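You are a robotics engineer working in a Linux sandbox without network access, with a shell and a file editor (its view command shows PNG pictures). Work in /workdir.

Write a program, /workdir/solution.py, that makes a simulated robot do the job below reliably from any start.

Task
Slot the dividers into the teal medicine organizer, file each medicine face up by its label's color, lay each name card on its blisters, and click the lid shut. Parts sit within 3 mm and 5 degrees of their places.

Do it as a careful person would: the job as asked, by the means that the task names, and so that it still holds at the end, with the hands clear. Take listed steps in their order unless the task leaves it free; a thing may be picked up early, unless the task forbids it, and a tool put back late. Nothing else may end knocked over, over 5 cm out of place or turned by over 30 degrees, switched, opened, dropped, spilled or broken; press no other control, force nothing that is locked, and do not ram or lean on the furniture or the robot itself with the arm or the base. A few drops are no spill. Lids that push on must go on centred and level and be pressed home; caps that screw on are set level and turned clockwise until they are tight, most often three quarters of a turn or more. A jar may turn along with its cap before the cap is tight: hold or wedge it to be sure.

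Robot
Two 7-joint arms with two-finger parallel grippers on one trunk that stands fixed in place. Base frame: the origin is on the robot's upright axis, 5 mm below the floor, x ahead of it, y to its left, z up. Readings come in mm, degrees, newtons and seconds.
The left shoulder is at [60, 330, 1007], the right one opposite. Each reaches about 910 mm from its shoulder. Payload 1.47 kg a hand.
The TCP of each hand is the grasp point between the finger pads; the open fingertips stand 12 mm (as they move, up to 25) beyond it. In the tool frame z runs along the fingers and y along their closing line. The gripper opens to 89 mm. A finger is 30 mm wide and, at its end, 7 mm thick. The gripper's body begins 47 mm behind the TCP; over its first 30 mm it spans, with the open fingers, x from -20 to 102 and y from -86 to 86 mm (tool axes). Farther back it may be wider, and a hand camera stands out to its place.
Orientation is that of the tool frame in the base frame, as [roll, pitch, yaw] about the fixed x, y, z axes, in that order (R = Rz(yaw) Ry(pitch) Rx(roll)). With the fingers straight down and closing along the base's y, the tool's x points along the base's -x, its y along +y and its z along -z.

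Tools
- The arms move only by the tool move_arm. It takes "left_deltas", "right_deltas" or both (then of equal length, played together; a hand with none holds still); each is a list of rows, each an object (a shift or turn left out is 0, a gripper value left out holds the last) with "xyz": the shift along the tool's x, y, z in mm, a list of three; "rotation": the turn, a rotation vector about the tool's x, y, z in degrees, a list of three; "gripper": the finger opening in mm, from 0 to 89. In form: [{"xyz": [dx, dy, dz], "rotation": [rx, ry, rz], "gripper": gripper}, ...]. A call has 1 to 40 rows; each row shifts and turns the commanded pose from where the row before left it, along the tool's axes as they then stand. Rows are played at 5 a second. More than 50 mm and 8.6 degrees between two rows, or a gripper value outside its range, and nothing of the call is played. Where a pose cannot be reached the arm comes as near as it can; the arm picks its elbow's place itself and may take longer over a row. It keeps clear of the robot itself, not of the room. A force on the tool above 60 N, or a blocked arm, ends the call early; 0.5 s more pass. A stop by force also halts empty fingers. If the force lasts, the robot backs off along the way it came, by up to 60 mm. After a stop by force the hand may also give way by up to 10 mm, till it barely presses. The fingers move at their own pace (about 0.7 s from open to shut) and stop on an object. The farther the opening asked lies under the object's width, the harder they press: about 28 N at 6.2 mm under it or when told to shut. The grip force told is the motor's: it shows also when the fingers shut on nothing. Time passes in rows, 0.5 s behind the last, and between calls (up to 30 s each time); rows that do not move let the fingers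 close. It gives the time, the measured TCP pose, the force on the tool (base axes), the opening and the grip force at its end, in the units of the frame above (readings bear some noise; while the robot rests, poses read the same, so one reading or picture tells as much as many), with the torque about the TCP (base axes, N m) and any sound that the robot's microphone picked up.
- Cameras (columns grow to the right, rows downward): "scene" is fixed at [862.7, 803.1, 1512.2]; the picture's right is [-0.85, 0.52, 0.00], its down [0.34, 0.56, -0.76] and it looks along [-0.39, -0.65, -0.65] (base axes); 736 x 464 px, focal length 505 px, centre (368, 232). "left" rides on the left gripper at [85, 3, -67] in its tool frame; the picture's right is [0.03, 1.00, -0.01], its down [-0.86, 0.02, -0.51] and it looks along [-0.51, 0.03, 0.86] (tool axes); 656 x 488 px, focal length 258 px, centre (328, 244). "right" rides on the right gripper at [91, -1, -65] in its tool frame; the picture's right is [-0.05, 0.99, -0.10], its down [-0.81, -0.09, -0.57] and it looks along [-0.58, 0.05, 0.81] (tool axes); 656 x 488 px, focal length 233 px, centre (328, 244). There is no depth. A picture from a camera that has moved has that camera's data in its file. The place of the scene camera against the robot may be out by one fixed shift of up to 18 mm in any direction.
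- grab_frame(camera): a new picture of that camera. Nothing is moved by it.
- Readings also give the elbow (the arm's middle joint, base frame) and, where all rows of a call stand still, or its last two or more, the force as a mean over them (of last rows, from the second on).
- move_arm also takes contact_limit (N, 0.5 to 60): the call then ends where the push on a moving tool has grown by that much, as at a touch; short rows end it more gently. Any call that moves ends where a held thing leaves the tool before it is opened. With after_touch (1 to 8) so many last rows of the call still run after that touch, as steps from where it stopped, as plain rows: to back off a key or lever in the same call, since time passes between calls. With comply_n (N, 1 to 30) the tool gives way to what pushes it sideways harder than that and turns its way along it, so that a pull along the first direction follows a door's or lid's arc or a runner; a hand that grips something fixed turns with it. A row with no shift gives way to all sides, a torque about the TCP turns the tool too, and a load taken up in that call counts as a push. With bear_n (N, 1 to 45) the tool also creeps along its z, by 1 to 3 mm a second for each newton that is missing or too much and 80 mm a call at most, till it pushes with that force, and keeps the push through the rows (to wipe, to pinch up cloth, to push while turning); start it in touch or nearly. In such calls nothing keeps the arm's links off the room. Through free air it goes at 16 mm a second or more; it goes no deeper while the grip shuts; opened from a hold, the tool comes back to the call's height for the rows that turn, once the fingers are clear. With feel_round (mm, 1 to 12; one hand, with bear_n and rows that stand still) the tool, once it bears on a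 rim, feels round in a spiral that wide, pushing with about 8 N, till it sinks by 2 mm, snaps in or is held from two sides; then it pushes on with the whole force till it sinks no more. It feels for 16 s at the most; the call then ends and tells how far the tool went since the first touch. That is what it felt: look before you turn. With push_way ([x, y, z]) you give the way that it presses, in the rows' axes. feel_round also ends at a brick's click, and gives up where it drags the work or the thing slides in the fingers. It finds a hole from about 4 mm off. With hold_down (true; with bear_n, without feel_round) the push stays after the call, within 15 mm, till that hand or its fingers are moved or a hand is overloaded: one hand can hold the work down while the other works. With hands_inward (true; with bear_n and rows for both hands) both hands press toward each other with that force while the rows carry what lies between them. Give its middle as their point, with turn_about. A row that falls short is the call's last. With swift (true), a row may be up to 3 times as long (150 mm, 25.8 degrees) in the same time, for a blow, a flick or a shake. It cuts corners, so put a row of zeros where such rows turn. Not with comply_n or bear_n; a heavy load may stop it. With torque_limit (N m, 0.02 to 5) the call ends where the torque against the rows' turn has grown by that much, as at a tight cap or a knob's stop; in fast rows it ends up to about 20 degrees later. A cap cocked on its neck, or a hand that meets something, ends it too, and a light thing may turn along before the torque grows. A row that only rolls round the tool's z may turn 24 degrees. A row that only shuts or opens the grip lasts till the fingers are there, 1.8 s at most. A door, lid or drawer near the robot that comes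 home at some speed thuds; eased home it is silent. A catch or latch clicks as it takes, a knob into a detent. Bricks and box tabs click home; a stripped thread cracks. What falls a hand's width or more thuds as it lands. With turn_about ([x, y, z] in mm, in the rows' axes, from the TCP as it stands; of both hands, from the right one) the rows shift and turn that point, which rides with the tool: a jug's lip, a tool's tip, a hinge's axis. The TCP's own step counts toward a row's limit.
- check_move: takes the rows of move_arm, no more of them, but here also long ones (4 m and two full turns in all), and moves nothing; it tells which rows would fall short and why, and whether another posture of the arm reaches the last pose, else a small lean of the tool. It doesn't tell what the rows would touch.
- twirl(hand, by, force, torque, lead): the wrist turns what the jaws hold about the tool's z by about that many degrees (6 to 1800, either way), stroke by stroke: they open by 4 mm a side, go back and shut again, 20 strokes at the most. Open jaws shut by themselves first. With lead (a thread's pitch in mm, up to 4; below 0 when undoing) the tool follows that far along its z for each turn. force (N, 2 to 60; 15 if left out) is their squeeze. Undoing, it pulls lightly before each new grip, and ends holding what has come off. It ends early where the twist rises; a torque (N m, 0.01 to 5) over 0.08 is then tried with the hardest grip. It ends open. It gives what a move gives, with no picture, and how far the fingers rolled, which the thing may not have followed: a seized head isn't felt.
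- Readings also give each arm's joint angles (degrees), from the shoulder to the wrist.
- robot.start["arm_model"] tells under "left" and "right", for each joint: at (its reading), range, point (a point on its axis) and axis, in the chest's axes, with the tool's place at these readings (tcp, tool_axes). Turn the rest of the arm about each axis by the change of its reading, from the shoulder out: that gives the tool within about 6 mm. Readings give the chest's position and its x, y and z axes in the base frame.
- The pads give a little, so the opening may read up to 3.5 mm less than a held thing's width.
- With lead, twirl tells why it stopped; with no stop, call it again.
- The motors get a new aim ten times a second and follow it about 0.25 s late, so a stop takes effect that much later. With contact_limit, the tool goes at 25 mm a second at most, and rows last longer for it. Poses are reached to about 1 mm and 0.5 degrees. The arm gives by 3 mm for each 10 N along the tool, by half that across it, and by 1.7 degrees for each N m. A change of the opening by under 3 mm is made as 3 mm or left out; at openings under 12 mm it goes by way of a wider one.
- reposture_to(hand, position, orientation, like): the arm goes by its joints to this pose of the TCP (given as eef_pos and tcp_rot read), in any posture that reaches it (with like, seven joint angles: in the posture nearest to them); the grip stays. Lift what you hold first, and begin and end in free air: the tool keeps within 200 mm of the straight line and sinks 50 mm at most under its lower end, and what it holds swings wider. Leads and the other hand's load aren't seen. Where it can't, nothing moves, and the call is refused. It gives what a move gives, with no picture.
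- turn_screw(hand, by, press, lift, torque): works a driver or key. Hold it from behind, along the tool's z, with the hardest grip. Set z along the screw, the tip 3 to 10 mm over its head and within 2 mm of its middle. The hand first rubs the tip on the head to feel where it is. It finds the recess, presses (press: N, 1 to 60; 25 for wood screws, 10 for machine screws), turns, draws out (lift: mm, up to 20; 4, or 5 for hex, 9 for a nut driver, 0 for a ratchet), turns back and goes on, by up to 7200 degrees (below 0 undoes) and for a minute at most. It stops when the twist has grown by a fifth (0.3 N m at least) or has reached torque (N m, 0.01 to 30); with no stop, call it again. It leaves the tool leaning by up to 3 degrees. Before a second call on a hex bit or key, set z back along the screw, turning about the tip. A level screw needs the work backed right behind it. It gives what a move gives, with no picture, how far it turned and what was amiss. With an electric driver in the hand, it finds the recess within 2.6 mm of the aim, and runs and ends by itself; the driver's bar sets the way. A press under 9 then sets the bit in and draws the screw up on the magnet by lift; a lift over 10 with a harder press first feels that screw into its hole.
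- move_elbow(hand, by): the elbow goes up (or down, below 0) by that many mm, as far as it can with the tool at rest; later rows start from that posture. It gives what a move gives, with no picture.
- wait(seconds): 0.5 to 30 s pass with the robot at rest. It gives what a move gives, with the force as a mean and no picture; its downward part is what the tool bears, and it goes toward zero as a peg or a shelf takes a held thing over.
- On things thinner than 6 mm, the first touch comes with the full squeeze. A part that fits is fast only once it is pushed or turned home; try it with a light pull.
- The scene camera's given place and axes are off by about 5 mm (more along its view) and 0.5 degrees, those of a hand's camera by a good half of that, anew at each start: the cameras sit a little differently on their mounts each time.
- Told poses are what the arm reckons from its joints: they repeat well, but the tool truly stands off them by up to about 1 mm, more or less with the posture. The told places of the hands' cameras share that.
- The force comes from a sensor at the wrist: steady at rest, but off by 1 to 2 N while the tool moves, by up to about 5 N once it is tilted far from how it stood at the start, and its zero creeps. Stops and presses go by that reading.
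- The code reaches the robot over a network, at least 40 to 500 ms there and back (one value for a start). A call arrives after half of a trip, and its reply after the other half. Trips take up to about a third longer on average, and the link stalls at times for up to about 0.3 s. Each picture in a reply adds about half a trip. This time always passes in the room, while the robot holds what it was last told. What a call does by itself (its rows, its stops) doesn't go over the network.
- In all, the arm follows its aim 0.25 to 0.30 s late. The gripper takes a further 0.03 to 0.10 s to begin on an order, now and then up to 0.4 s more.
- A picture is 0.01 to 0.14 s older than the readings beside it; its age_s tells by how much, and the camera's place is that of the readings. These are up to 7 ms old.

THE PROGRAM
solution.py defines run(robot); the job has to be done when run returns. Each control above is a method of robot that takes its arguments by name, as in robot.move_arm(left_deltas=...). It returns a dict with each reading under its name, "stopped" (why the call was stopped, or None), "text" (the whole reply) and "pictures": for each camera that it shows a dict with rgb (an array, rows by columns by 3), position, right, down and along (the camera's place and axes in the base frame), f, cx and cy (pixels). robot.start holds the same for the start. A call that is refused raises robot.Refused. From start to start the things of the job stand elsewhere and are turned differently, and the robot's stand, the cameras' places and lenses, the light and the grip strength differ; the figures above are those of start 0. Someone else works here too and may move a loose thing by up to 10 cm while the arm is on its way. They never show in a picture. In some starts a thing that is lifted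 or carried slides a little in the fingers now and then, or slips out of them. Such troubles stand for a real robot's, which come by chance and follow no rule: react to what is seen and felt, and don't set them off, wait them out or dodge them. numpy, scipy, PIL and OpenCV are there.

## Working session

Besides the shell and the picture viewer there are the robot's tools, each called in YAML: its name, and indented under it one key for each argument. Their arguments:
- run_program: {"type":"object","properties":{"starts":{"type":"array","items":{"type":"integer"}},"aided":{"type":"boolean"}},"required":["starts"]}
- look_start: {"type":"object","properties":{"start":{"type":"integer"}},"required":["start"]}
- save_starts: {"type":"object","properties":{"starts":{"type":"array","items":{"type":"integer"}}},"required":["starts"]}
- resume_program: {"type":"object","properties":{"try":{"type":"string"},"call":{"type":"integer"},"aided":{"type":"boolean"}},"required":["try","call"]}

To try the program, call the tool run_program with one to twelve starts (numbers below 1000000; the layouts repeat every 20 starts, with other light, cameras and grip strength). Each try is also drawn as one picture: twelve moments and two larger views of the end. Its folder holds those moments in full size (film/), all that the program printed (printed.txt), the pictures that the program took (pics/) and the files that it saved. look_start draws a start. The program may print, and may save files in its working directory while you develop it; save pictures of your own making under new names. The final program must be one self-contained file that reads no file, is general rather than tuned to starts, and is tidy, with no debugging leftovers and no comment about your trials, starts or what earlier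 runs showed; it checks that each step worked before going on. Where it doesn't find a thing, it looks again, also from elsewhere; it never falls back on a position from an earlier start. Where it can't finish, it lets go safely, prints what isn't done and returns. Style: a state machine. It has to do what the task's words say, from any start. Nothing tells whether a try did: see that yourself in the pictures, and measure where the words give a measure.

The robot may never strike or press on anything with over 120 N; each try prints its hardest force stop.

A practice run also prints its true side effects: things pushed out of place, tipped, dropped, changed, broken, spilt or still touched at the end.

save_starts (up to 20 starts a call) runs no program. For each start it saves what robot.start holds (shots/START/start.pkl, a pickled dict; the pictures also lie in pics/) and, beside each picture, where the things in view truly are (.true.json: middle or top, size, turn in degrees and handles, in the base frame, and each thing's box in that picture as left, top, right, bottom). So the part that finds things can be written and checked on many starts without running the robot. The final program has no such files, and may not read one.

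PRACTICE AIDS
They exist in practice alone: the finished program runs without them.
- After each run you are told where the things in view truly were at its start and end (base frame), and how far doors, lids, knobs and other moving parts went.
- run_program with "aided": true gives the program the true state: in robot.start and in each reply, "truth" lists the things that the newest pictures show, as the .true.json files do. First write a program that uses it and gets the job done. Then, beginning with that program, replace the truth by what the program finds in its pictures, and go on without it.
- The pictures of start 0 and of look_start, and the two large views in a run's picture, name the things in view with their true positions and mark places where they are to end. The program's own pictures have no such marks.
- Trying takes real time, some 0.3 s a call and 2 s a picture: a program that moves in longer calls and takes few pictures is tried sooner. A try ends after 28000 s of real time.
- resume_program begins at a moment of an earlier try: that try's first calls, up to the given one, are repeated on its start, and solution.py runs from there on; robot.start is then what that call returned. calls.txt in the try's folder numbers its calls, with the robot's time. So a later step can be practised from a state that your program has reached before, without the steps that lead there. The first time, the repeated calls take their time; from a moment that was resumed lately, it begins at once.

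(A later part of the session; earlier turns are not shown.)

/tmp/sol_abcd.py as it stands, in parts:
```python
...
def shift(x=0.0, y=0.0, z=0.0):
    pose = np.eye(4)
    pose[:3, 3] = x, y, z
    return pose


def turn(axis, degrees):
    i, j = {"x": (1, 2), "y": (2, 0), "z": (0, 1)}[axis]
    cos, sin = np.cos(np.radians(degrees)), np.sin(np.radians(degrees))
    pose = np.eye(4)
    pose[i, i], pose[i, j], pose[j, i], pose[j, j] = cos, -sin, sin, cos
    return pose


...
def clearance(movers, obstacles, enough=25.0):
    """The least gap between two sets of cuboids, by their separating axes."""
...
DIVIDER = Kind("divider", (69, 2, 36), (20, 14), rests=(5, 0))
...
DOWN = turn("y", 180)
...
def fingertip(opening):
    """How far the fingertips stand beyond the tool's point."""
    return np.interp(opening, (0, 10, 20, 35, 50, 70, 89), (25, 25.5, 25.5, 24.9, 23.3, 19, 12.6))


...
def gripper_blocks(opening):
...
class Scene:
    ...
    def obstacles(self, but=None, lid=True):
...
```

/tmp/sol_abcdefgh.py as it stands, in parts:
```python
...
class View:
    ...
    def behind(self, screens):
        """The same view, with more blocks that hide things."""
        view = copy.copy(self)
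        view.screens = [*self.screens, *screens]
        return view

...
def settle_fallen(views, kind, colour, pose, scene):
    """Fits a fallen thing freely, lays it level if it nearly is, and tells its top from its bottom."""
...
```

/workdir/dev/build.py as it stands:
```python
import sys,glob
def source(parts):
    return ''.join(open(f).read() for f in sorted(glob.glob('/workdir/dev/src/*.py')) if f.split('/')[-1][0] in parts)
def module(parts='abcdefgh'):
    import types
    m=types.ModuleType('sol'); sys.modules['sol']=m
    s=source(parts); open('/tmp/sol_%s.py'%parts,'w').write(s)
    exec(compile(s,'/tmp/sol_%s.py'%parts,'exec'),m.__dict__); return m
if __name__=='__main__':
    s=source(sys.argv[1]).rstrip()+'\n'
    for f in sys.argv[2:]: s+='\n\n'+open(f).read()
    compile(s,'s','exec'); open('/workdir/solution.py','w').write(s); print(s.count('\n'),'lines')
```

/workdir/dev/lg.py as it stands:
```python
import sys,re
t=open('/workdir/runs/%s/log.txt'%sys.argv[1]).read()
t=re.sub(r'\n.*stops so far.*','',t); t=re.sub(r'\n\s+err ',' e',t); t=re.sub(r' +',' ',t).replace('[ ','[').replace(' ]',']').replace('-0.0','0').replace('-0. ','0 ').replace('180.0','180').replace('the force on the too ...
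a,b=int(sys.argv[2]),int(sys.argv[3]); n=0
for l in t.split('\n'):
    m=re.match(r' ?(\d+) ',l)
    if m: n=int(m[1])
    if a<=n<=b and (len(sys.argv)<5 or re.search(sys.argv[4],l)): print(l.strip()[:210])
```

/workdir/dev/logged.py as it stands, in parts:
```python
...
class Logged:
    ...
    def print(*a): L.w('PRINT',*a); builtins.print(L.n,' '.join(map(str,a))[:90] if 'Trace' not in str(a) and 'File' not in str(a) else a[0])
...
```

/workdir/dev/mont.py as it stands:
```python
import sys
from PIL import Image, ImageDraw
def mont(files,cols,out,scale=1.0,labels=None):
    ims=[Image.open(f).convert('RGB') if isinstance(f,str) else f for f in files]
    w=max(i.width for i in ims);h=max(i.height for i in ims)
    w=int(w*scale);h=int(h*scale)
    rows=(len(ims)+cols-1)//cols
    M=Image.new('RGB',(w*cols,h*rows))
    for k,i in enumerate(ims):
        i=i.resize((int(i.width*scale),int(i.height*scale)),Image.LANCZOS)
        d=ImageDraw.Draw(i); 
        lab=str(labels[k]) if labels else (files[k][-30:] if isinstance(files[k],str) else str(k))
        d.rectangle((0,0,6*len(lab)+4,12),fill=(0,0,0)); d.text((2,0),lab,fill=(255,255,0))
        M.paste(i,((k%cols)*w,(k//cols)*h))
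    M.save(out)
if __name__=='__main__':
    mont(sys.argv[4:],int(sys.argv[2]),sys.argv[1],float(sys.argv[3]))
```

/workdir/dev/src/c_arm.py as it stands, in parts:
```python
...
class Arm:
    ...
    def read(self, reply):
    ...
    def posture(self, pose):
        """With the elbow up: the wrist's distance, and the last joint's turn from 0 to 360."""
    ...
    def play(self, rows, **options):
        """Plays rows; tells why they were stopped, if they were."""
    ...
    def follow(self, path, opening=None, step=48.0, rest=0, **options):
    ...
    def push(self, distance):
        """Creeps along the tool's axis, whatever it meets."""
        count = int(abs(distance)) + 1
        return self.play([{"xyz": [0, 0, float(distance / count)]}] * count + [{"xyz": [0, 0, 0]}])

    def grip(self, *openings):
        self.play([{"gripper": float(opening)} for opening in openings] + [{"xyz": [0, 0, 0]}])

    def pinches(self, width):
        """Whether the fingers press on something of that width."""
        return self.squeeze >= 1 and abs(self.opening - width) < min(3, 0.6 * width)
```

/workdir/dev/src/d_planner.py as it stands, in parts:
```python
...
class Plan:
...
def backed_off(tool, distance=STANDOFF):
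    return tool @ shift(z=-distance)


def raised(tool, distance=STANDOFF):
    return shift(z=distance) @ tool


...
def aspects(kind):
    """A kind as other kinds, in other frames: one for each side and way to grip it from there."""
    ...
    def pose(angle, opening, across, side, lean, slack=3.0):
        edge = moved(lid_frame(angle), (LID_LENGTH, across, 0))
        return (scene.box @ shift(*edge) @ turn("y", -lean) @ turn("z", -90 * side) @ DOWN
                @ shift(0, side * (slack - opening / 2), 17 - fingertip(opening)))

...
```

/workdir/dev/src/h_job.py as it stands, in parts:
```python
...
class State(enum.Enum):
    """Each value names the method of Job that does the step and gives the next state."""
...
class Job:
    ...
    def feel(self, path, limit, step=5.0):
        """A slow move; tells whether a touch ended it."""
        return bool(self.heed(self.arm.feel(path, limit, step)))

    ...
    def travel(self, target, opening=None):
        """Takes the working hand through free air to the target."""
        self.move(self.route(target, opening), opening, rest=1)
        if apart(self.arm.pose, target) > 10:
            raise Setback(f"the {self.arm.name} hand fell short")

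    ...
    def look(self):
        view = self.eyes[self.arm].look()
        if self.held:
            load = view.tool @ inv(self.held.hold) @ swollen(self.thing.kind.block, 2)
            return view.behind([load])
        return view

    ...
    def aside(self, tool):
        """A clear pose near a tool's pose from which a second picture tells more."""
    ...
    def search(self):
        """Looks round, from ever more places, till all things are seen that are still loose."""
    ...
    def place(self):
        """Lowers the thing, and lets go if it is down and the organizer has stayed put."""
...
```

View /workdir/tmp/m.png

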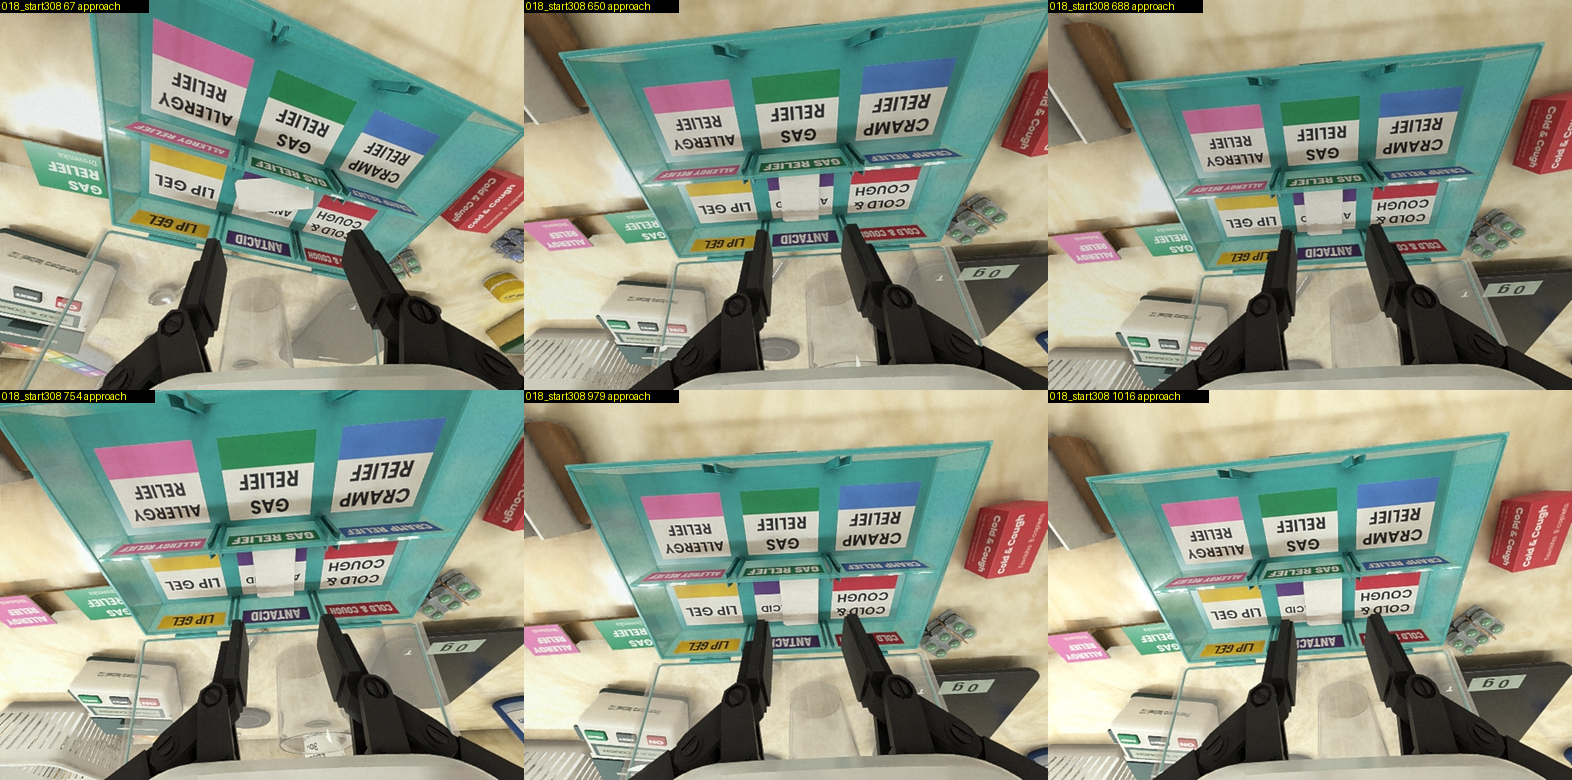

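```bash
cd /workdir; cat > dev/pinches.py <<'E'
import re,glob,sys
for d in sorted(glob.glob('/workdir/runs/%s'%sys.argv[1])):
    t=open(d+'/log.txt').read()
    for m in re.finditer(r'-- approach (white divider) cost (\d+) lean (\d+)\n((?:(?!-- approach|-- search).*\n)*)',t):
        b=m[4]; g=re.search(r'\n *(\d+) +\S+ (\w) n2 +(\S+) (\S+) (\S+) .*g (67.0|34.0) o (\S+) (\S+)',b)
        if not g: continue
        pre=b[:g.start()]; z=re.findall(r'n\d+ +\S+ \S+ (\S+) .*o (\S+) .*STOP',pre)
        ev=re.findall(r'n(\d+) .*STOP row (\d+).*left the tool',b)
        print(d[-3:],g[1],g[2],'lean',m[3],'w',g[6],'open',z and z[-1][1],'lift %.1f'%(float(g[5])-float(z[-1][0])) if z else None,'o',g[7],'F',g[8],ev,re.findall(r'PRINT (\w+: the (?:fingers|white divider \w+))',b),'inj' if 'injected' in b else '')
E
python3 dev/pinches.py '01[28]_*'
```

```text
103 73 r lean 5 w 34.0 open 54.1 lift 4.0 o 33.9 F 0.1 [] ['grasp: the fingers'] 
103 110 r lean 5 w 34.0 open 54.1 lift 3.1 o 37.1 F 8.1 [] ['hand_over: the fingers'] 
103 188 r lean 5 w 34.0 open 54.1 lift 2.8 o 40.0 F 14.3 [] ['grasp: the fingers'] 
103 226 r lean 5 w 34.0 open 54.1 lift 4.0 o 33.9 F 1.7 [] ['hand_over: the fingers'] 
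103 276 r lean 5 w 34.0 open 53.6 lift 4.2 o 34.4 F 0.9 [] ['grasp: the fingers'] 
103 344 r lean 5 w 34.0 open 53.6 lift 2.6 o 34.4 F 0.0 [] ['grasp: the fingers'] 
103 382 r lean 5 w 34.0 open 54.1 lift 3.1 o 38.7 F 11.4 [] ['hand_over: the fingers'] 
103 462 r lean 5 w 34.0 open 54.1 lift 3.8 o 34.4 F 0.5 [] ['grasp: the fingers'] 
103 536 r lean 5 w 34.0 open 54.1 lift 4.0 o 33.9 F 0.2 [] ['grasp: the fingers'] 
103 574 l lean 5 w 34.0 open 54.1 lift 3.2 o 40.3 F 14.8 [] ['grasp: the fingers'] 
103 610 r lean 5 w 34.0 open 54.1 lift 3.8 o 40.3 F 16.1 [] ['grasp: the fingers'] 
103 647 l lean 5 w 34.0 open 54.1 lift 2.9 o 34.4 F 0.4 [] ['grasp: the fingers'] 
103 692 l lean 0 w 67.0 open 74.9 lift 2.2 o 69.1 F 17.0 [] [] 
118 113 l lean 0 w 67.0 open 79.2 lift 3.8 o 68.9 F 17.0 [('27', '7')] ['hand_over: the white divider slipped'] 
118 151 l lean 0 w 67.0 open 78.4 lift 3.2 o 69.2 F 18.6 [] [] 
306 73 l lean 0 w 67.0 open 75.2 lift 2.2 o 69.2 F 17.6 [('38', '24')] ['hand_over: the white divider slipped'] 
306 112 l lean 0 w 67.0 open 78.9 lift 5.2 o 67.2 F 0.7 [] ['grasp: the fingers'] 
306 153 l lean 0 w 67.0 open 78.9 lift 4.6 o 67.6 F 0.0 [] ['grasp: the fingers'] 
306 191 l lean 5 w 67.0 open 78.9 lift 3.2 o 69.2 F 17.9 [] ['grasp: the white divider slipped'] inj
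306 229 l lean 5 w 67.0 open 78.9 lift 3.4 o 69.2 F 17.6 [] [] 
307 107 l lean 0 w 67.0 open 78.7 lift 3.7 o 68.8 F 2.9 [('20', '8')] ['hand_over: the white divider slipped'] 
307 146 l lean 0 w 67.0 open 79.2 lift 3.5 o 69.6 F 4.3 [] [] 
308 588 l lean 0 w 67.0 open 74.8 lift 2.5 o 69.2 F 17.7 [('33', '7')] ['hand_over: the white divider slipped'] 
308 655 l lean 0 w 34.0 open 46.0 lift 2.9 o 34.4 F 0.8 [] ['grasp: the fingers'] 
308 693 l lean 5 w 34.0 open 45.6 lift 1.1 o 36.0 F 17.8 [('4', '3')] ['grasp: the white divider slipped'] 
308 759 l lean 5 w 34.0 open 46.4 lift 2.6 o 34.4 F 0.0 [] ['grasp: the fingers'] 
308 796 l lean 5 w 34.0 open 46.4 lift 2.4 o 34.4 F 0.7 [] ['grasp: the fingers'] 
308 859 l lean 20 w 34.0 open 46.4 lift 1.3 o 36.0 F 17.7 [('4', '4')] ['grasp: the white divider slipped'] 
308 896 l lean 5 w 34.0 open 46.0 lift 2.5 o 34.4 F 0.0 [] ['grasp: the fingers'] 
308 947 l lean 10 w 34.0 open 46.4 lift 1.3 o 35.6 F 17.7 [('4', '4')] ['grasp: the white divider slipped'] 
308 984 l lean 5 w 34.0 open 46.4 lift 1.4 o 35.6 F 17.8 [('4', '3')] ['grasp: the white divider slipped'] 
308 1021 l lean 5 w 34.0 open 45.6 lift 1.2 o 36.0 F 17.3 [('4', '4')] ['grasp: the white divider slipped'] 
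309 102 r lean 0 w 67.0 open 78.8 lift 3.1 o 69.1 F 4.2 [('36', '18')] ['hand_over: the white divider slipped'] 
309 258 l lean 0 w 67.0 open 78.8 lift 3.6 o 68.8 F 2.9 [] [] 
309 318 l lean 39 w 34.0 open [] None o 36.0 F 3.6 [('13', '1')] ['grasp: the white divider slipped'] 
309 865 l lean 30 w 67.0 open 73.2 lift 1.2 o 69.1 F 3.7 [('4', '4')] ['grasp: the white divider slipped'] 
309 944 l lean 0 w 67.0 open 75.1 lift 2.2 o 69.1 F 3.3 [] [] 
310 106 l lean 7 w 34.0 open 46.0 lift 1.3 o 36.1 F 18.1 [] ['carry: the white divider slipped'] inj
310 167 l lean 0 w 67.0 open 78.7 lift 3.5 o 68.8 F 18.6 [('4', '3')] ['grasp: the white divider slipped'] 
310 204 r lean 7 w 67.0 open 78.7 lift 3.6 o 68.8 F 18.1 [('39', '28')] ['hand_over: the white divider slipped'] 
310 241 l lean 0 w 67.0 open 75.2 lift 2.0 o 69.2 F 18.3 [('21', '5')] ['hand_over: the white divider slipped'] 
310 280 l lean 0 w 67.0 open 74.9 lift 2.0 o 69.2 F 18.1 [] [] 
```

```bash
cd /workdir && cat > dev/slides.py <<'E'
import re,glob,sys
for d in sorted(glob.glob('/workdir/runs/%s'%sys.argv[1])):
    try: t=open(d+'/log.txt').read()
    except: continue
    o=[]
    for m in re.finditer(r'-- place.*\n((?:(?!-- ).*\n)*)',t):
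        e=re.findall(r'cont=\d (STOP)?.*\n(?: +TEXT.*\n)* +err \[ *(\S+) +(\S+) +([^\] ]+)',m[1])
        if e: o.append('%.0f'%-float(e[-1][3]) if e[-1][0] else '.')
    sl=[(m[1][-9:],m[2]) for m in re.finditer(r'-- approach ([a-z ]+) cost(?:(?!-- approach).*\n)*?.*n\d+ .* o (\S+) .*STOP (?:in )?row.*left the tool',t)]
    print(d[14:],' '.join(o),sl)
E
python3 dev/slides.py '0[01][12789]_*' | cut -c1-200; grep -h "commanded pose now" runs/018_start306/calls.txt | head -2; head -c 600 runs/018_start306/calls.txt
```

```text
007_start0 2 . . . 2 5 5 8 9 2 2 2 . . . . []
007_start2 . . . . 2 . 2 . 1 2 . . . []
007_start9 . 3 2 . 2 2 . 2 2 2 . . . []
008_start101 . . . . . . . . . . . . . []
008_start103 . 35 . 34 32 33 32 1 . . . 35 17 11 10 . . 15 14 14 14 . [('e divider', '0.0'), ('e divider', '0.0')]
008_start104 . . 36 . . . . . . . . . . . []
008_start105 . . . . . . . . . . . . . []
008_start106 . . . . . . . 1 . . . . . []
008_start107 . . . . . 4 . . . . . . . []
008_start108 . . . . . . . . . . . . . []
008_start110 . . . . . . . . . . . . . []
008_start112 . . . . . . . . . . . . . []
008_start115 . . 5 . . . . . . . . . . []
008_start117 . . . . . . . . . . . . . []
008_start119 . . . 35 . . . . . . . . . . []
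009_start111 . . . . . . . . . . . []
009_start113 . . . . . . . . . . []
009_start114 . . 34 35 35 . . . . . . . [('e divider', '0.0')]
009_start116 . . . . . 3 . . 1 . []
009_start118 . . . 2 . . . . . [('e divider', '0.0'), ('e divider', '0.0')]
009_start120 . 4 . . . . . . . . []
011_start201 21 []
011_start202 2 . . [('e divider', '0.0')]
011_start204 . . 47 . []
011_start206 . . . . []
011_start209 . []
011_start213  []
012_start103 . . [('e divider', '0.0')]
012_start114 . . . . . . . . . . . . 0 []
012_start118 . . . . . . . . . . . . . [('e divider', '66.4')]
012_start301 . . . . . . . . . . . . . []
012_start302 . . . . . . . 0 . . . . . []
012_start304 . . . . . . . . . . . . . []
017_start305 . . . . . . . . . . . . . []
018_start306 . . . . . . . . . . . . . [('e divider', '67.6')]
018_start307 . . . . . . . . . . . . . [('e divider', '66.9')]
018_start308  [('e divider', '66.8'), ('e divider', '33.5'), ('e divider', '33.5'), ('e divider', '33.5'), ('e divider', '33.5'), ('e divider', '33.5')]
018_start309 . . . [('e divider', '66.8'), ('e divider', '34.0'), ('e divider', '66.8')]
018_start310 . . . . . . . . . . . . . [('e divider', '67.3'), ('e divider', '66.9'), ('e divider', '67.3')]
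1 4.6 s move_arm
2 7.1 s reposture_to
3 11.1 s move_arm
4 13.2 s reposture_to
5 17.8 s move_arm
6 18.1 s grab_frame
7 20.6 s move_arm
8 21.0 s grab_frame
9 23.5 s move_arm
10 23.7 s grab_frame
11 27.0 s move_arm
12 27.2 s grab_frame
13 29.1 s move_arm
14 29.4 s grab_frame
15 32.1 s move_arm
16 32.4 s grab_frame
17 36.6 s move_arm
18 41.5 s move_arm
19 41.8 s grab_frame
20 44.5 s move_arm
21 44.8 s grab_frame
22 47.5 s move_arm
23 47.7 s grab_frame
24 51.2 s move_arm
25 51.5 s grab_frame
26 53.5 s move_arm
27 53.8 s grab_frame
28 56.8 s move_arm
29 57.0 s grab_frame
30 90.9 s move_arm
31 91.2 s
```

```bash
cd /workdir && cat dev/resume.py; ls dev; cat dev/x_flat*.py 2>/dev/null | head -50; python3 dev/lg.py 018_start306 106 113 | cut -c1-150;  grep -rh "now lies on the row" runs/00*/printed.txt | head -1 | cut -c1-400
```

```text
# resume.py RUN CALL STATE [extra.py ..] : builds solution.py that continues RUN after CALL (nothing held)
import sys,subprocess,pickle,base64,os; sys.path.insert(0,'/workdir/dev')
run,n,state=sys.argv[1],int(sys.argv[2]),sys.argv[3]
L=pickle.load(open('/workdir/runs/%s/log.pkl'%run,'rb')); r=next(p for p in L['pics'] if p['n']>n)
MO=pickle.load(open('/workdir/tmp/mounts2.pkl','rb'))
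eyes=r.get('eyes') or {h:MO[run,h][:2] for h in('left','right')}
d=base64.b64encode(pickle.dumps(dict(r,eyes=eyes,truth=None))).decode()
open('/workdir/tmp/resume_data.py','w').write('''
import pickle,base64
def RESUME(job):
    r=pickle.loads(base64.b64decode(%r)); K={k.name:k for k in(DIVIDER,CARTON,TUB,POT,BUNDLE,CARD,HOLDER)}; s=job.scene
    for a,e in job.eyes.items():
        e.mount,e.gains=r['eyes'][a.name]
    job.arm=min(job.arms,key=lambda a:a.pose[2,3])
    s.box,s.lid=r['box'],r['lid']; s.labels={c:(ROWS[i],COLUMNS[k]) for c,(i,k) in TRUE_CELLS.items()}; s.errands=list_errands(s.labels)
    for e,q in zip(s.errands,r['errands']): e.done=e.set_down=q[3]
    s.things=[Thing(K[k],c,p) for k,c,p in r['things']]
    job.locate=lambda:State[%r]
'''%(d,state))
subprocess.run(['python3','/workdir/dev/build.py','abcdefgh','/workdir/dev/truth.py','/workdir/tmp/resume_data.py',*sys.argv[4:],'/workdir/dev/logged.py'])
aided.py
build.py
cal_all.py
cal_box.py
cal_fingers.py
cal_mount.py
common.py
data.py
e1.py
e2.py
e3.py
e4.py
ed.py
g1.py
g2.py
g3.py
g4.py
g5.py
inject.py
lg.py
lint.py
logged.py
mk_eyes.py
mont.py
moves.py
pinches.py
post.py
pp.py
resume.py
slides.py
src
summ.py
t_box.py
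t_carry.py
t_check.py
t_drops.py
t_fallen.py
t_fallen2.py
t_hand.py
t_hover.py
t_plan.py
t_post.py
t_survey.py
t_tour.py
t_tumble.py
truth.py
vd.py
vlib.py
x_div.py
x_drops.py
x_pinch.py
x_pinch2.py
x_press.py
xlib.py
106 293.9 l n3 497.8 -6.3 907.7 | 179.9 0.1 -12.6 | F 0.2 0.1 0.0 | g 79.0 o 79.6 0.0 el 1237 j -91 -34 117 33 tw 183 e[-0.1 0.1 -0.2] [-0.1 -0.1 0.2]
107 pic left
-- grasp
108 297.6 l n12 498.8 -6.2 853.4 | -179.7 -0.3 -12.5 | F 0.0 0.0 0.1 | g o 79.6 0.1 el 1220 j -93 -38 121 38 tw 180 cont=4 e[0.3 -0.1 0.1] [0.3 0.3 -0
109 300.1 l n9 498.8 -5.5 842.5 | -179.9 0.0 -12.4 | F 0.3 -0.3 0.6 | g o 78.9 0.0 el 1218 j -94 -39 123 38 tw 180 cont=3 STOP row 9 (left hand): forc
110 301.4 l n4 498.7 -5.5 842.1 | -180 0.0 -12.4 | F 0.4 -0.1 0.6 | g o 78.9 0.4 el 1218 j -94 -39 123 38 tw 180 cont=3 STOP row 2 (left hand): force;
111 303.2 l n5 498.8 -6.1 846.5 | -180 -0.1 -12.5 | F 0.2 0.2 0.1 | g o 78.9 0.0 el 1219 j -94 -38 122 38 tw 180
112 305.1 l n2 499.0 -5.6 847.3 | 179.8 0.0 -12.7 | F 0.0 0.6 2.9 | g 67.0 o 67.2 0.7 el 1219 j -94 -38 122 38 tw 180
113 306.6 l n2 499.0 -5.7 846.2 | 179.9 0.0 -12.7 | F 0.2 0.2 0.3 | g 79.0 o 79.1 0.0 el 1219 j -94 -38 122 38 tw 180
PRINT grasp: the fingers missed the white divider
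-- let_go
 109.9 r touch 0 cmd [ 400. -400.  825.] at [400.7, -399.8, 847.7] [-179.9, 0.2, -179.9] F [-0.1, 0.0, 0.7] T [-0.05, 0.04, 0.01] o 0.0 20.1 stopped in row 10 (right hand): the force on the tool changed by as much as was asked; the commanded pose now lies on the row's line, as far along as the tool got {'stopped in row 10 (right hand)': "the force on the tool changed by as much as was asked; the c
```

```bash
cd /workdir && cat dev/x_pinch2.py; cat dev/src/g_fallen.py
```

```text
TRIALS=[ # offset, lean, liftoff, asked-under, margin
 (0,0,.5,2,10),(0,0,.5,1,10),(22,0,.5,2,10),(22,0,1.0,2,10),(0,0,0,2,10),(0,15,.5,2,10),(10,30,.5,2,10),(-22,0,.3,2,10)]
class Job(Job):
    def choose(s):
        sc=s.scene; th=s.thing=[t for t in sc.things if t.fallen][0]; s.errand=sc.errands[0]; arm=s.arm
        for off,lean,lo,under,m in TRIALS:
            for it in range(2):
                asp,fr=[(a,f) for a,f in aspects(th) if a.size[1]==36][0]
                H=[fr@turn('z',a)@shift(off*(1 if a==0 else -1),0,0)@turn('y',lean*(1 if a==0 else -1))@DOWN@shift(15*np.sign(lean)*(1 if a==0 else -1),0,-fingertip(36)) for a in(0,180)]
                hold=min(H,key=lambda h:abs(arm.posture(th.pose@h)[1]-150)); t=th.pose@hold
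                if it: break
                V=[]
                for p in s.aside(backed_off(t)),backed_off(t):
                    s.travel(p,36+m); v=s.look(); s.track_organizer(v); V.append(v.behind(sc.obstacles(but=th,lid=False)))
                f=settle_fallen(V,DIVIDER,'white',th.pose,sc)
                if not f: print('lost'); return State.END
                th.pose=f.pose
            gap=clearance(t@gripper_blocks(36+m),sc.obstacles(but=th)); s.travel(backed_off(t))
            g=fingertip(36)-fingertip(36+m)
            s.feel([backed_off(t,8)],4) or s.feel([backed_off(t,-6-g)],3,2); z0=arm.pose[2,3]; dz=(inv(t)@arm.pose)[2,3]-g
            s.move([backed_off(arm.pose,g+lo)],rest=2); up=(arm.pose[2,3]-z0)/np.cos(np.radians(lean))-g; z1=arm.pose[2,3]
            arm.grip(36-under); a=arm.opening,arm.squeeze,round(arm.pose[2,3]-z1,1); p=arm.pose
            arm.follow([backed_off(p,5),backed_off(p,25)],step=10); b=arm.opening,arm.squeeze
            arm.follow([p],step=3,contact_limit=3); arm.follow([backed_off(arm.pose,.5)]); arm.grip(36+6); arm.follow([backed_off(p)])
            print((off,lean,lo,under),'gap %.1f dz %.1f up %.1f'%(gap,dz,up),*a,'|',*b)
        return State.END
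# --------------------------------------------------------------------------
# Things that have fallen and lie any way up
# --------------------------------------------------------------------------

VOXEL = 3.0


def body_model(kind, colour):
    """A thing's silhouette as a block, from whichever side."""
    patches = []
    for frame in [turn("x", a) for a in (0, 90, 180, 270)] + [turn("y", a) for a in (90, 270)]:
        size = np.abs(kind.size @ frame[:3, :3])
        if min(size[:2]) > 5:
            patches.append(Patch(FAINT if kind is DIVIDER else colour,
                                 frame @ shift(z=size[2] / 2), size))
    return Model(patches)


def section(size, margin):
    """Points all over the level section of a block, short of its sides by a margin."""
    return np.array([(x, y, 0) for x in spread(size[0] - 2 * margin, 1.5)
                     for y in spread(size[1] - 2 * margin, 1.5)])


def coloured(views, colour, points):
    """How much each point seems to have a colour, in the views that show it."""
    total, weights = 0.3, 1.0
    for view in views:
        weight = view.shows(points) * (1000 / norm(points - view.camera[:3, 3], axis=1)) ** 2
        total = total + weight * sample(view.tint(colour), view.project(points))
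        weights = weights + weight
    return total / weights


def fallen_guesses(views, kind, colour, scene):
    """Poses at which a thing's section fills space that has its colour in all views."""
    frame, size = kind.broadside
    grid = moved(scene.box, np.mgrid[-170:200:VOXEL, -450:480:VOXEL, 2:50:VOXEL].transpose(1, 2, 3, 0))
    cloud = np.float32([coloured(views, colour, slab.reshape(-1, 3)) for slab in grid])
    cloud = cloud.reshape(grid.shape[:3])
    samples = section(size, 3), Patch(colour, frame, size + 3, spacing=1).points
    bins, options = [spread(29 * VOXEL, VOXEL)[1:] - VOXEL / 2] * 3, []
    tips = [turn("x", a) for a in range(-75, 91, 15)] + [turn("y", a) for a in range(-75, 91, 15) if a]
    for yaw, tip in itertools.product(range(0, 180, 12), tips):
        axes = turn("z", yaw) @ tip
        inside, outside = (np.histogramdd(moved(axes, s), bins)[0] / len(s) for s in samples)
        ratings = fftconvolve(cloud, np.float32(inside - 0.8 * outside), "same")
        lowest = np.abs(axes[2, :3]) @ size / 2 - 4
        ratings[grid[..., 2] < scene.counter + lowest] = 0
        middle = grid.reshape(-1, 3)[ratings.argmax()]
        options.append((ratings.max(), level(*middle, heading(scene.box)) @ axes @ inv(frame)))
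    guesses = []
    for _, pose in sorted(options, key=lambda option: -option[0]):
        if sum(apart(pose, other) < 20 for other in guesses) < 4:
            guesses.append(pose)
    return guesses[:32]


def squareness(views, pose):
    """How much squarer a divider's corners are at its top than at its bottom, where they are cut."""
    sums = np.full((2, 2), 50.0)
    for view in views:
        own = refine([view], body_model(DIVIDER, "white"), pose, rise=6, lean=6, reaches=(3, 2)).pose
        for end, (row, edge) in itertools.product((-1, 1), enumerate((-1, 1))):
            points = moved(own, [(end * (34.5 - inset), 0, edge * (18 - inset)) for inset in (4, 0.7, -1.5)])
            if view.shows(points).all():
                inside, corner, outside = sample(view.rgb, view.project(points))
                step = outside - inside
                sums[row] += np.array([(corner - inside) @ step, step @ step]) / (1 + step @ step / 1600)
    bottom, top = sums[:, 0] / sums[:, 1]
    return bottom - top


def settle_fallen(views, kind, colour, pose, scene):
    """Fits a fallen thing freely, lays it level if it nearly is, and tells its top from its bottom."""
    model, (frame, size) = body_model(kind, colour), kind.broadside
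    pose = refine(views, model, pose, rise=30, lean=30, reaches=(8, 6, 4, 2.5)).pose
    axis = np.abs(pose[2, :3]).argmax()
    if abs(pose[2, axis]) > np.cos(np.radians(6)):
        levelling = spin(np.degrees(np.cross(pose[:3, axis], (0, 0, np.sign(pose[2, axis])))))
        pose[:3, :3] = levelling[:3, :3] @ pose[:3, :3]
        pose = refine(views, model, pose, rise=30, reaches=(4, 2.5)).pose
        rests = (FLOOR, RIM) if scene.contains(pose) else (0, HOLDER.size[2])
        gap = min((scene.counter + rest + kind.size[axis] / 2 - pose[2, 3] for rest in rests), key=abs)
        pose = refine(views, model, shift(z=gap * (abs(gap) < 4)) @ pose, reaches=(4, 2.5)).pose
    fit = vetted(views, model, pose)
    fill = coloured(views, "blank", moved(pose @ frame, section(size, 3))).mean()
    if fit.share < 0.68 or fit.count < 60 or fill < 0.5:
        return None
    return replace(fit, pose=pose @ turn("x", 180 * (squareness(views, pose) < 0)),
                   rating=refine(views, model, pose, reaches=(2.5,)).share * fill ** 2)


def find_fallen(views, kind, colour, scene):
    """Where things of that kind and colour lie other than upright, the plainest first."""
    fits = [settle_fallen(near, kind, colour, guess, scene)
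            for guess in fallen_guesses(views, kind, "blank", scene) if (near := nearest(views, guess, 5))]
    things = []
    for fit in sorted(filter(None, fits), key=lambda fit: -fit.rating):
        if fit.rating > 0.28 and all(apart(fit.pose, thing.pose) > 45 for thing in things):
            things.append(Thing(kind, colour, fit.pose))
    return [thing for thing in things if thing.fallen]


def with_fallen(views, standing, scene):
    """The fallen dividers, and those of the standing ones that are not just their edges."""
    screens = [*scene.box @ scene.contents(), *(t.pose @ swollen(DIVIDER.block, 1) for t in standing)]
    fallen = find_fallen([view.behind(screens) for view in views], DIVIDER, "white", scene)
    plates = np.reshape([thing.pose @ DIVIDER.block for thing in fallen], (-1, 4, 4))
    return fallen + [thing for thing in standing
                     if clearance(thing.pose @ block((-9, 9), (-1, 1), (8, 14)), plates) > 2]
```

```bash
cd /workdir && cat > dev/x_pinch3.py <<'E'
TRIALS=[(w,m,u) for rep in range(2) for w in (69,36) for m,u in (('A',2),('B',2),('B',8),('C',8))]
class Job(Job):
    def choose(s):
        sc=s.scene; th=s.thing=[t for t in sc.things if t.fallen][0]; s.errand=sc.errands[0]; arm=s.arm
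        for w,meth,under in TRIALS:
            m=10
            for it in range(2):
                asp,fr=[(a,f) for a,f in aspects(DIVIDER) if a.size[1]==w and (th.pose@f)[2,2]>.8][0]
                H=[fr@turn('z',a)@DOWN@shift(0,0,-fingertip(w)) for a in(0,180)]
                hold=min(H,key=lambda h:abs(arm.posture(th.pose@h)[1]-170)); t=th.pose@hold
                if it: break
                V=[]
                for p in s.aside(backed_off(t)),backed_off(t):
                    s.travel(p,w+m); v=s.look(); V.append(v.behind(sc.obstacles(but=th,lid=False)))
                f=settle_fallen(V,DIVIDER,'white',th.pose,sc)
                if not f: print('lost'); return State.END
                th.pose=f.pose
            gap=clearance(t@gripper_blocks(w+m),sc.obstacles(but=th))
            if gap<0: print((w,meth,under),'gap',gap); continue
            g=fingertip(w)-fingertip(w+m)
            s.feel([backed_off(t,40),backed_off(t,8)],4) or s.feel([backed_off(t,-6-g)],3,2); z0=arm.pose[2,3]-fingertip(arm.opening)
            if meth=='A': arm.push(-g-.4)
            if meth=='B':
                arm.play([{'xyz':[0,0,float(fingertip(w+m)-fingertip(w+3))],'gripper':w+3},{'xyz':[0,0,0]}])
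                s.feel([backed_off(arm.pose,-4)],3,1)
            z1=arm.pose[2,3]
            arm.grip(w-under); a=arm.opening,arm.squeeze,arm.support,round(arm.pose[2,3]-fingertip(w)-z0,1); p=arm.pose
            if not arm.pinches(w): st='missed'
            else:
                q=raised(p,18); t0=0
                st=arm.follow([raised(p,5),q],step=10) and 'lift'
                for k in range(3):
                    if not st:
                        st=arm.follow([q@turn('z',20)@turn('x',12)@shift(8,0,-8),q@turn('z',-20)@turn('y',20)@shift(-8,8,-8),q@turn('x',-12)@turn('y',-20),q]*1+[raised(q,40),q])
                        st=st and 'wiggle%d %s'%(k,st[11:17])
                if not st: s.look(); b=arm.opening,arm.squeeze; arm.follow([raised(p,-3)],step=3,contact_limit=3); st='HELD %.1f %.1f dz %.1f'%(*b,arm.pose[2,3]-p[2,3]); arm.push(-.5)
            arm.grip(w+8); arm.follow([backed_off(p)])
            print(w,meth,under,*a,st)
        return State.END
E
python3 dev/lg.py 018_start307 95 101 | cut -c1-100; python3 dev/resume.py 018_start307 98 CHOOSE dev/x_pinch3.py
```

```text
95 211.8 l n7 321.7 261.3 997.8 | -179.8 -0.2 -54.4 | F 0.0 -0.2 0.1 | g 89.0 o 88.8 0.1 el 1255 j -
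96 pic left
97 216.1 l n18 401.2 -13.3 970.0 | 180 0.0 -175.4 | F -0.2 -0.1 -0.1 | g 89.0 o 88.8 0.1 el 1297 j 2
98 pic left
-- approach white divider cost 54 lean 0
99 253.8 l n35 294.8 -252.2 925.9 | 179.9 0.3 63.5 | F -0.4 -0.6 0.1 | g 79.0 o 78.7 0.1 el 1224 j 6
100 pic left
101 255.1 l n3 359.2 -232.1 901.0 | -180 -0.3 63.7 | F -0.4 -0.5 -0.3 | g 79.0 o 78.7 0.0 el 1212 j 
2032 lines
```

resume_program:
  try: "018_start307"
  call: 98
  aided: true

```text
start 307: the program ran to its end; ended at 295 s after 77 calls; force stops 0; side effects: none; picture: runs/019_start307/film.png
truly, at the start (base frame, mm): teal medicine organizer middle [371.0, -79.0, 840.0], turned -99.0 degrees; white divider middle [308.0, -257.0, 837.0], turned 99.0 degrees; white divider middle [331.0, -307.0, 842.0], turned 98.0 degrees; white divider middle [335.0, -338.0, 842.0], turned 98.0 degrees; white divider middle [340.0, -370.0, 842.0], turned 98.0 degrees; cold and cough carton middle [470.0, 172.0, 831.0], turned 124.0 degrees; antacid tub middle [522.0, 263.0, 835.0], turned 34.0 degrees; lip gel pot middle [463.0, 70.0, 831.0], turned -166.0 degrees; blue blister bundle middle [395.0, 158.0, 830.0], turned 138.0 degrees; cramp relief card middle [438.0, -450.0, 835.0], turned -99.0 degrees; green blister bundle middle [394.0, 255.0, 830.0], turned -25.0 degrees; gas relief card middle [465.0, -281.0, 835.0], turned -99.0 degrees; pink blister bundle middle [360.0, 97.0, 830.0], turned -54.0 degrees; allergy relief card middle [451.0, -366.0, 835.0], turned -99.0 degrees; card rest middle [451.0, -366.0, 827.0], turned -99.0 degrees; print key middle [560.0, -336.0, 864.0], slid to -0.0 (shut 0.0, open 2.0)
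truly, at the end (base frame, mm): teal medicine organizer middle [372.0, -76.0, 840.0], turned -100.0 degrees; white divider middle [359.0, -233.0, 820.0], turned -134.0 degrees; white divider middle [331.0, -307.0, 842.0], turned 98.0 degrees; white divider middle [335.0, -338.0, 842.0], turned 98.0 degrees; white divider middle [340.0, -370.0, 842.0], turned 98.0 degrees; cold and cough carton middle [470.0, 172.0, 831.0], turned 124.0 degrees; antacid tub middle [522.0, 263.0, 835.0], turned 34.0 degrees; lip gel pot middle [463.0, 70.0, 831.0], turned -166.0 degrees; blue blister bundle middle [395.0, 158.0, 830.0], turned 138.0 degrees; cramp relief card middle [438.0, -450.0, 835.0], turned -99.0 degrees; green blister bundle middle [394.0, 255.0, 830.0], turned -25.0 degrees; gas relief card middle [465.0, -281.0, 835.0], turned -99.0 degrees; pink blister bundle middle [360.0, 97.0, 830.0], turned -54.0 degrees; divider holder middle [333.0, -323.0, 827.0], turned -82.0 degrees; card rest middle [451.0, -366.0, 827.0], turned -99.0 degrees; teal medicine organizer lid middle [491.0, -96.0, 931.0], turned to 122.0 degrees (shut 0.0, open 122.0)
truly, parts that move: print key slides from 0 (shut) to 2 (open) mm: -0 at the start, -0 to -0 on the way, -0 at the end; teal medicine organizer lid turns from 0 (shut) to 122 (open) degrees: 122 at the start, 122 to 122 on the way, 122 at the end; printer power key slides from 0 (shut) to 2 (open) mm: -0 at the start, -0 to -0 on the way, -0 at the end; scale tare button slides from 0 (shut) to 2 (open) mm: -0 at the start, -0 to -0 on the way, -0 at the end; thermometer key slides from 0 (shut) to 2 (open) mm: -0 at the start, -0 to -0 on the way, -0 at the end; next name key slides from 0 (shut) to 2 (open) mm: -0 at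 the start, -0 to -0 on the way, -0 at the end
14 69 A 2 69.1 3.6 0.1 0.1 wiggle1 row 6 
18 (69, 'B', 2) gap -1.0860639354271946
22 (69, 'B', 8) gap -0.6425791805701966
26 (69, 'C', 8) gap -0.805597874068587
30 (36, 'A', 2) gap -10.181321651748334
34 (36, 'B', 2) gap -10.261151084529445
38 (36, 'B', 8) gap -10.20476539215656
42 (36, 'C', 8) gap -9.927928565862473
46 (69, 'A', 2) gap -0.912685876848899
50 (69, 'B', 2) gap -0.8966328468454403
54 (69, 'B', 8) gap -1.056195857042626
58 (69, 'C', 8) gap -0.7332729384816989
62 (36, 'A', 2) gap -10.152926170650375
66 (36, 'B', 2) gap -10.039837537887138
70 (36, 'B', 8) gap -9.8385167092257
74 (36, 'C', 8) gap -10.003206100576463
74 Not done: white divider, white divider, white divider, white divider, red carton, purple t
END n12 bln 463.2 put 363.6 grb 329.8 yaw 44 tilt 90
```

```bash
cd /workdir && python3 dev/lg.py 018_start310 155 282 'approach|g 67' | cut -c1-100;  python3 dev/lg.py 018_start309 95 282 'approach|g 67' | cut -c1-100; python3 dev/data.py 3 0.6 018_start310 161 198 235 018_start309 96 252 312 345 490 860
```

```text
-- approach white divider cost 45 lean 0
167 387.9 l n2 403.5 72.8 849.9 | -179.7 0.0 -175.5 | F -0.2 -0.2 0.2 | g 67.0 o 68.8 18.6 el 1297 j
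-- approach white divider cost 45 lean 7
204 481.5 r n2 405.8 59.1 850.6 | 179.9 0.0 177.4 | F -0.2 -0.1 -0.3 | g 67.0 o 68.8 18.1 el 1262 j 
-- approach white divider cost 56 lean 0
241 573.2 l n2 402.5 39.6 849.9 | 179.9 0.0 28.6 | F -0.2 0.2 -0.2 | g 67.0 o 69.2 18.3 el 1292 j -6
-- approach white divider cost 72 lean 0
280 673.2 l n2 413.4 27.9 849.7 | 180 -0.1 -168.3 | F 0.0 -0.1 0.0 | g 67.0 o 69.2 18.1 el 1288 j 9 
102 297.4 r n2 366.9 -312.9 841.8 | -179.9 0.0 -125.8 | F 0.3 -0.1 0.2 | g 67.0 o 69.1 4.2 el 1291 j
-- approach white divider cost 64 lean 0
PRINT approach: the white divider is not where it was
-- approach white divider cost 7 lean 0
-- approach white divider cost 45 lean 0
258 756.1 l n2 390.4 -54.8 846.6 | 179.9 0.0 -178.3 | F 1.5 0.0 0.0 | g 67.0 o 68.8 2.9 el 1264 j 6 
-- approach white divider cost 75 lean 0
PRINT approach: the white divider is not where it was
```

View /workdir/tmp/m.png

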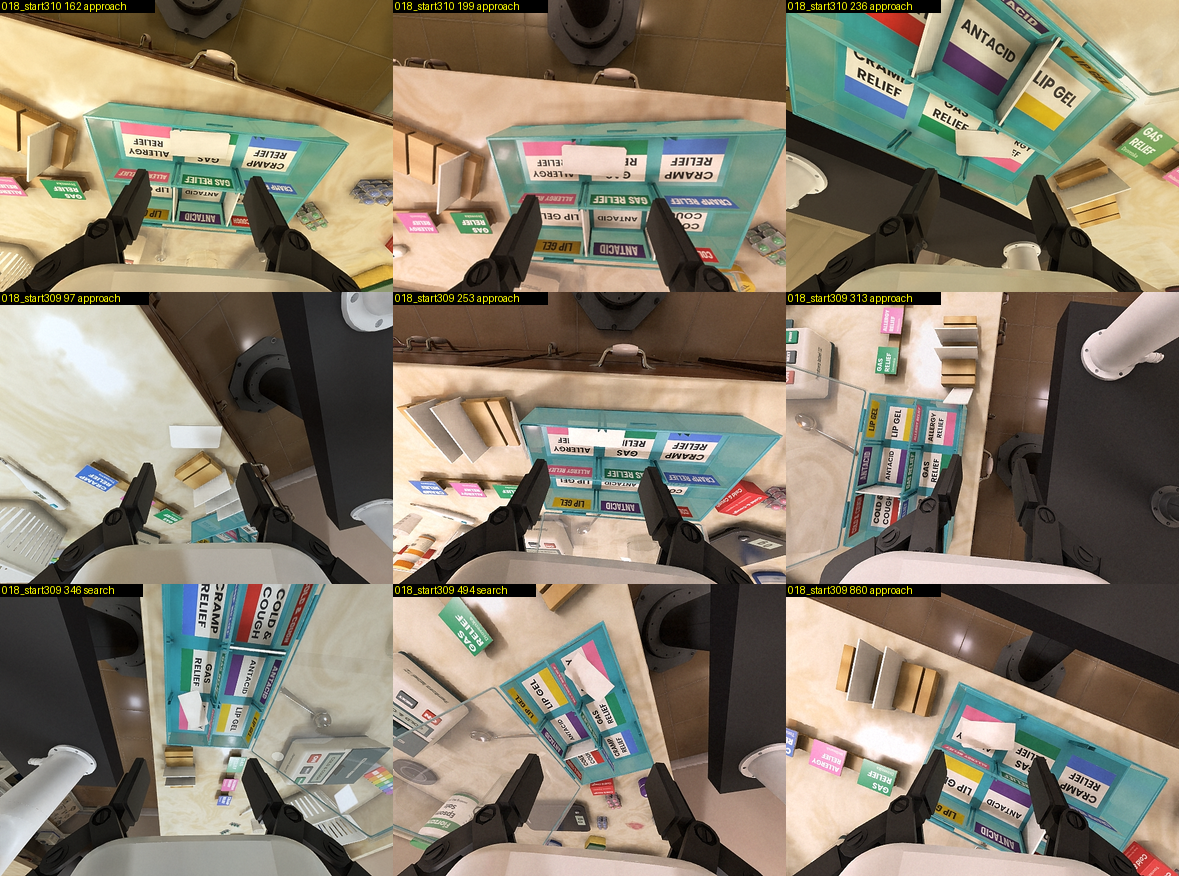

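```bash
cd /workdir && python3 dev/lg.py 018_start309 92 95 | cut -c1-100; sed -i 's/if gap<0:/if gap<-4:/' dev/x_pinch3.py; python3 dev/resume.py 018_start309 93 CHOOSE dev/x_pinch3.py
```

```text
92 pic right
-- approach white divider cost 45 lean 0
93 277.9 r n40 352.2 -244.0 931.4 | -179.9 0.0 -118.3 | F 0.2 -0.2 0.0 | g 79.0 o 78.8 0.1 el 1261 j
94 279.2 r n2 349.5 -247.8 930.8 | -180 0.0 -125.6 | F 0.0 -0.2 0.0 | g o 78.8 0.0 el 1257 j -26 -40
95 pic right
2032 lines
```

resume_program:
  try: "018_start309"
  call: 93
  aided: true

```text
start 309: the program ran to its end; ended at 556 s after 140 calls; force stops 0; side effects: none; picture: runs/020_start309/film.png
truly, at the start (base frame, mm): teal medicine organizer middle [430.0, -10.0, 844.0], turned -87.0 degrees; white divider middle [384.0, -173.0, 846.0], turned 98.0 degrees; white divider middle [389.0, -205.0, 846.0], turned 98.0 degrees; white divider middle [393.0, -236.0, 846.0], turned 98.0 degrees; white divider middle [398.0, -268.0, 846.0], turned 98.0 degrees; cold and cough carton middle [477.0, 166.0, 835.0], turned -10.0 degrees; antacid tub middle [376.0, 195.0, 839.0], turned -144.0 degrees; lip gel pot middle [362.0, 307.0, 835.0], turned -78.0 degrees; blue blister bundle middle [551.0, 355.0, 834.0], turned 73.0 degrees; cramp relief card middle [529.0, -345.0, 838.0], turned -85.0 degrees; green blister bundle middle [376.0, 373.0, 834.0], turned -109.0 degrees; gas relief card middle [516.0, -192.0, 838.0], turned -85.0 degrees; pink blister bundle middle [474.0, 242.0, 834.0], turned 90.0 degrees; allergy relief card middle [523.0, -268.0, 838.0], turned -85.0 degrees; divider holder middle [391.0, -221.0, 831.0], turned -82.0 degrees; teal medicine organizer lid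 middle [551.0, -5.0, 934.0], turned to 122.0 degrees (shut 0.0, open 122.0)
truly, at the end (base frame, mm): teal medicine organizer middle [430.0, -10.0, 844.0], turned -87.0 degrees; white divider middle [384.0, -173.0, 846.0], turned 99.0 degrees; white divider middle [389.0, -204.0, 846.0], turned 99.0 degrees; white divider middle [394.0, -235.0, 846.0], turned 99.0 degrees; white divider middle [370.0, -322.0, 824.0], turned 56.0 degrees; cold and cough carton middle [477.0, 166.0, 835.0], turned -10.0 degrees; antacid tub middle [376.0, 195.0, 839.0], turned -144.0 degrees; lip gel pot middle [362.0, 307.0, 835.0], turned -78.0 degrees; blue blister bundle middle [551.0, 355.0, 834.0], turned 73.0 degrees; cramp relief card middle [529.0, -345.0, 838.0], turned -85.0 degrees; green blister bundle middle [376.0, 373.0, 834.0], turned -109.0 degrees; gas relief card middle [516.0, -192.0, 838.0], turned -85.0 degrees; pink blister bundle middle [474.0, 242.0, 834.0], turned 90.0 degrees; allergy relief card middle [523.0, -268.0, 838.0], turned -85.0 degrees; divider holder middle [391.0, -220.0, 831.0], turned -81.0 degrees; card rest middle [523.0, -268.0, 830.0], turned -85.0 degrees
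truly, parts that move: teal medicine organizer lid turns from 0 (shut) to 122 (open) degrees: 122 at the start, 122 to 122 on the way, 122 at the end; scale tare button slides from 0 (shut) to 2 (open) mm: -0 at the start, -0 to -0 on the way, -0 at the end; print key slides from 0 (shut) to 2 (open) mm: -0 at the start, -0 to -0 on the way, -0 at the end; next name key slides from 0 (shut) to 2 (open) mm: -0 at the start, -0 to -0 on the way, -0 at the end
13 69 A 2 68.8 2.8 0.1 0.7 wiggle0 row 5 
33 69 B 2 69.1 4.2 2.4 -0.6 HELD 69.1 3.9 dz 14.6
53 69 B 8 69.1 20.1 2.9 0.1 HELD 69.1 20.7 dz 0.3
70 69 C 8 69.6 21.1 9.3 -0.1 HELD 69.1 19.8 dz 0.1
74 (36, 'A', 2) gap -11.350032294691687
78 (36, 'B', 2) gap -11.106980352747783
82 (36, 'B', 8) gap -11.29809541739138
86 (36, 'C', 8) gap -11.244165080538892
98 69 A 2 68.8 2.7 0.2 0.4 lift
117 69 B 2 69.1 3.8 2.3 -0.4 HELD 69.1 3.4 dz 0.3
133 69 B 8 69.1 20.5 2.6 0.1 wiggle1 row 14
137 lost
137 Not done: white divider, white divider, white divider, white divider, red carton, purple t
END n13 bln 431.6 yep 405.4 grb 385.3 yaw 37 tilt 90
```

```bash
cd /workdir && python3 dev/lg.py 020_start309 1 140 'pic|left the tool' | cut -c1-120 | tr '\n' ';' ; ls runs/020_start309/pics/*.png | wc -l; python3 dev/data.py 3 0.8 020_start309 28 48 65 112 135 137
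```

```text
2 pic right;4 pic right;11 306.8 r n20 371.8 -313.2 867.3 | -169.2 -3.9 40.3 | F 0.1 0.2 -0.7 | g o 66.8 0.1 el 1300 j 14 -20 -17 6 tw 133 STOP ;15 pic right;17 pic right;29 pic right;35 pic right;37 pic right;49 pic right;55 pic right;57 pic right;66 pic right;72 pic right;74 pic right;76 pic right;78 pic right;80 pic right;82 pic right;84 pic right;86 pic right;88 pic right;90 pic right;96 472.6 r n3 364.0 -308.0 858.7 | -180 0.2 43.3 | F 0.1 -0.6 -0.4 | g o 67.2 0.0 el 1286 j -31 -28 37 22 tw 124 STOP ro;100 pic right;102 pic right;113 pic right;119 pic right;121 pic right;131 548.1 r n20 365.9 -313.3 861.2 | 172.6 8.7 46.2 | F 0.0 -0.6 0.5 | g o 61.2 0.1 el 1253 j -48 -38 60 28 tw 120 STOP ;135 pic right;137 pic right;31Traceback (most recent call last):
  File "/workdir/dev/data.py", line 21, in <module>
    if '_' in a: R={r['n']:r for r in load(a)[1]}; nm=a
                                      ~~~~^^^
  File "/workdir/dev/data.py", line 15, in load
    st=dict(L['start']); st['pictures']={c:Rec(file=d+'/pics/000_%s.png'%c).pic for c in('left','right','scene')}
                                           ^^^^^^^^^^^^^^^^^^^^^^^^^^^^^^^^^^^^
  File "/workdir/dev/data.py", line 7, in pic
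    p=json.load(open(s['file'][:-4]+'.json')); p={k:np.array(v) if isinstance(v,list) else v for k,v in p.items()}
                ~~~~^^^^^^^^^^^^^^^^^^^^^^^^
FileNotFoundError: [Errno 2] No such file or directory: '/workdir/runs/020_start309/pics/000_left.json'
```

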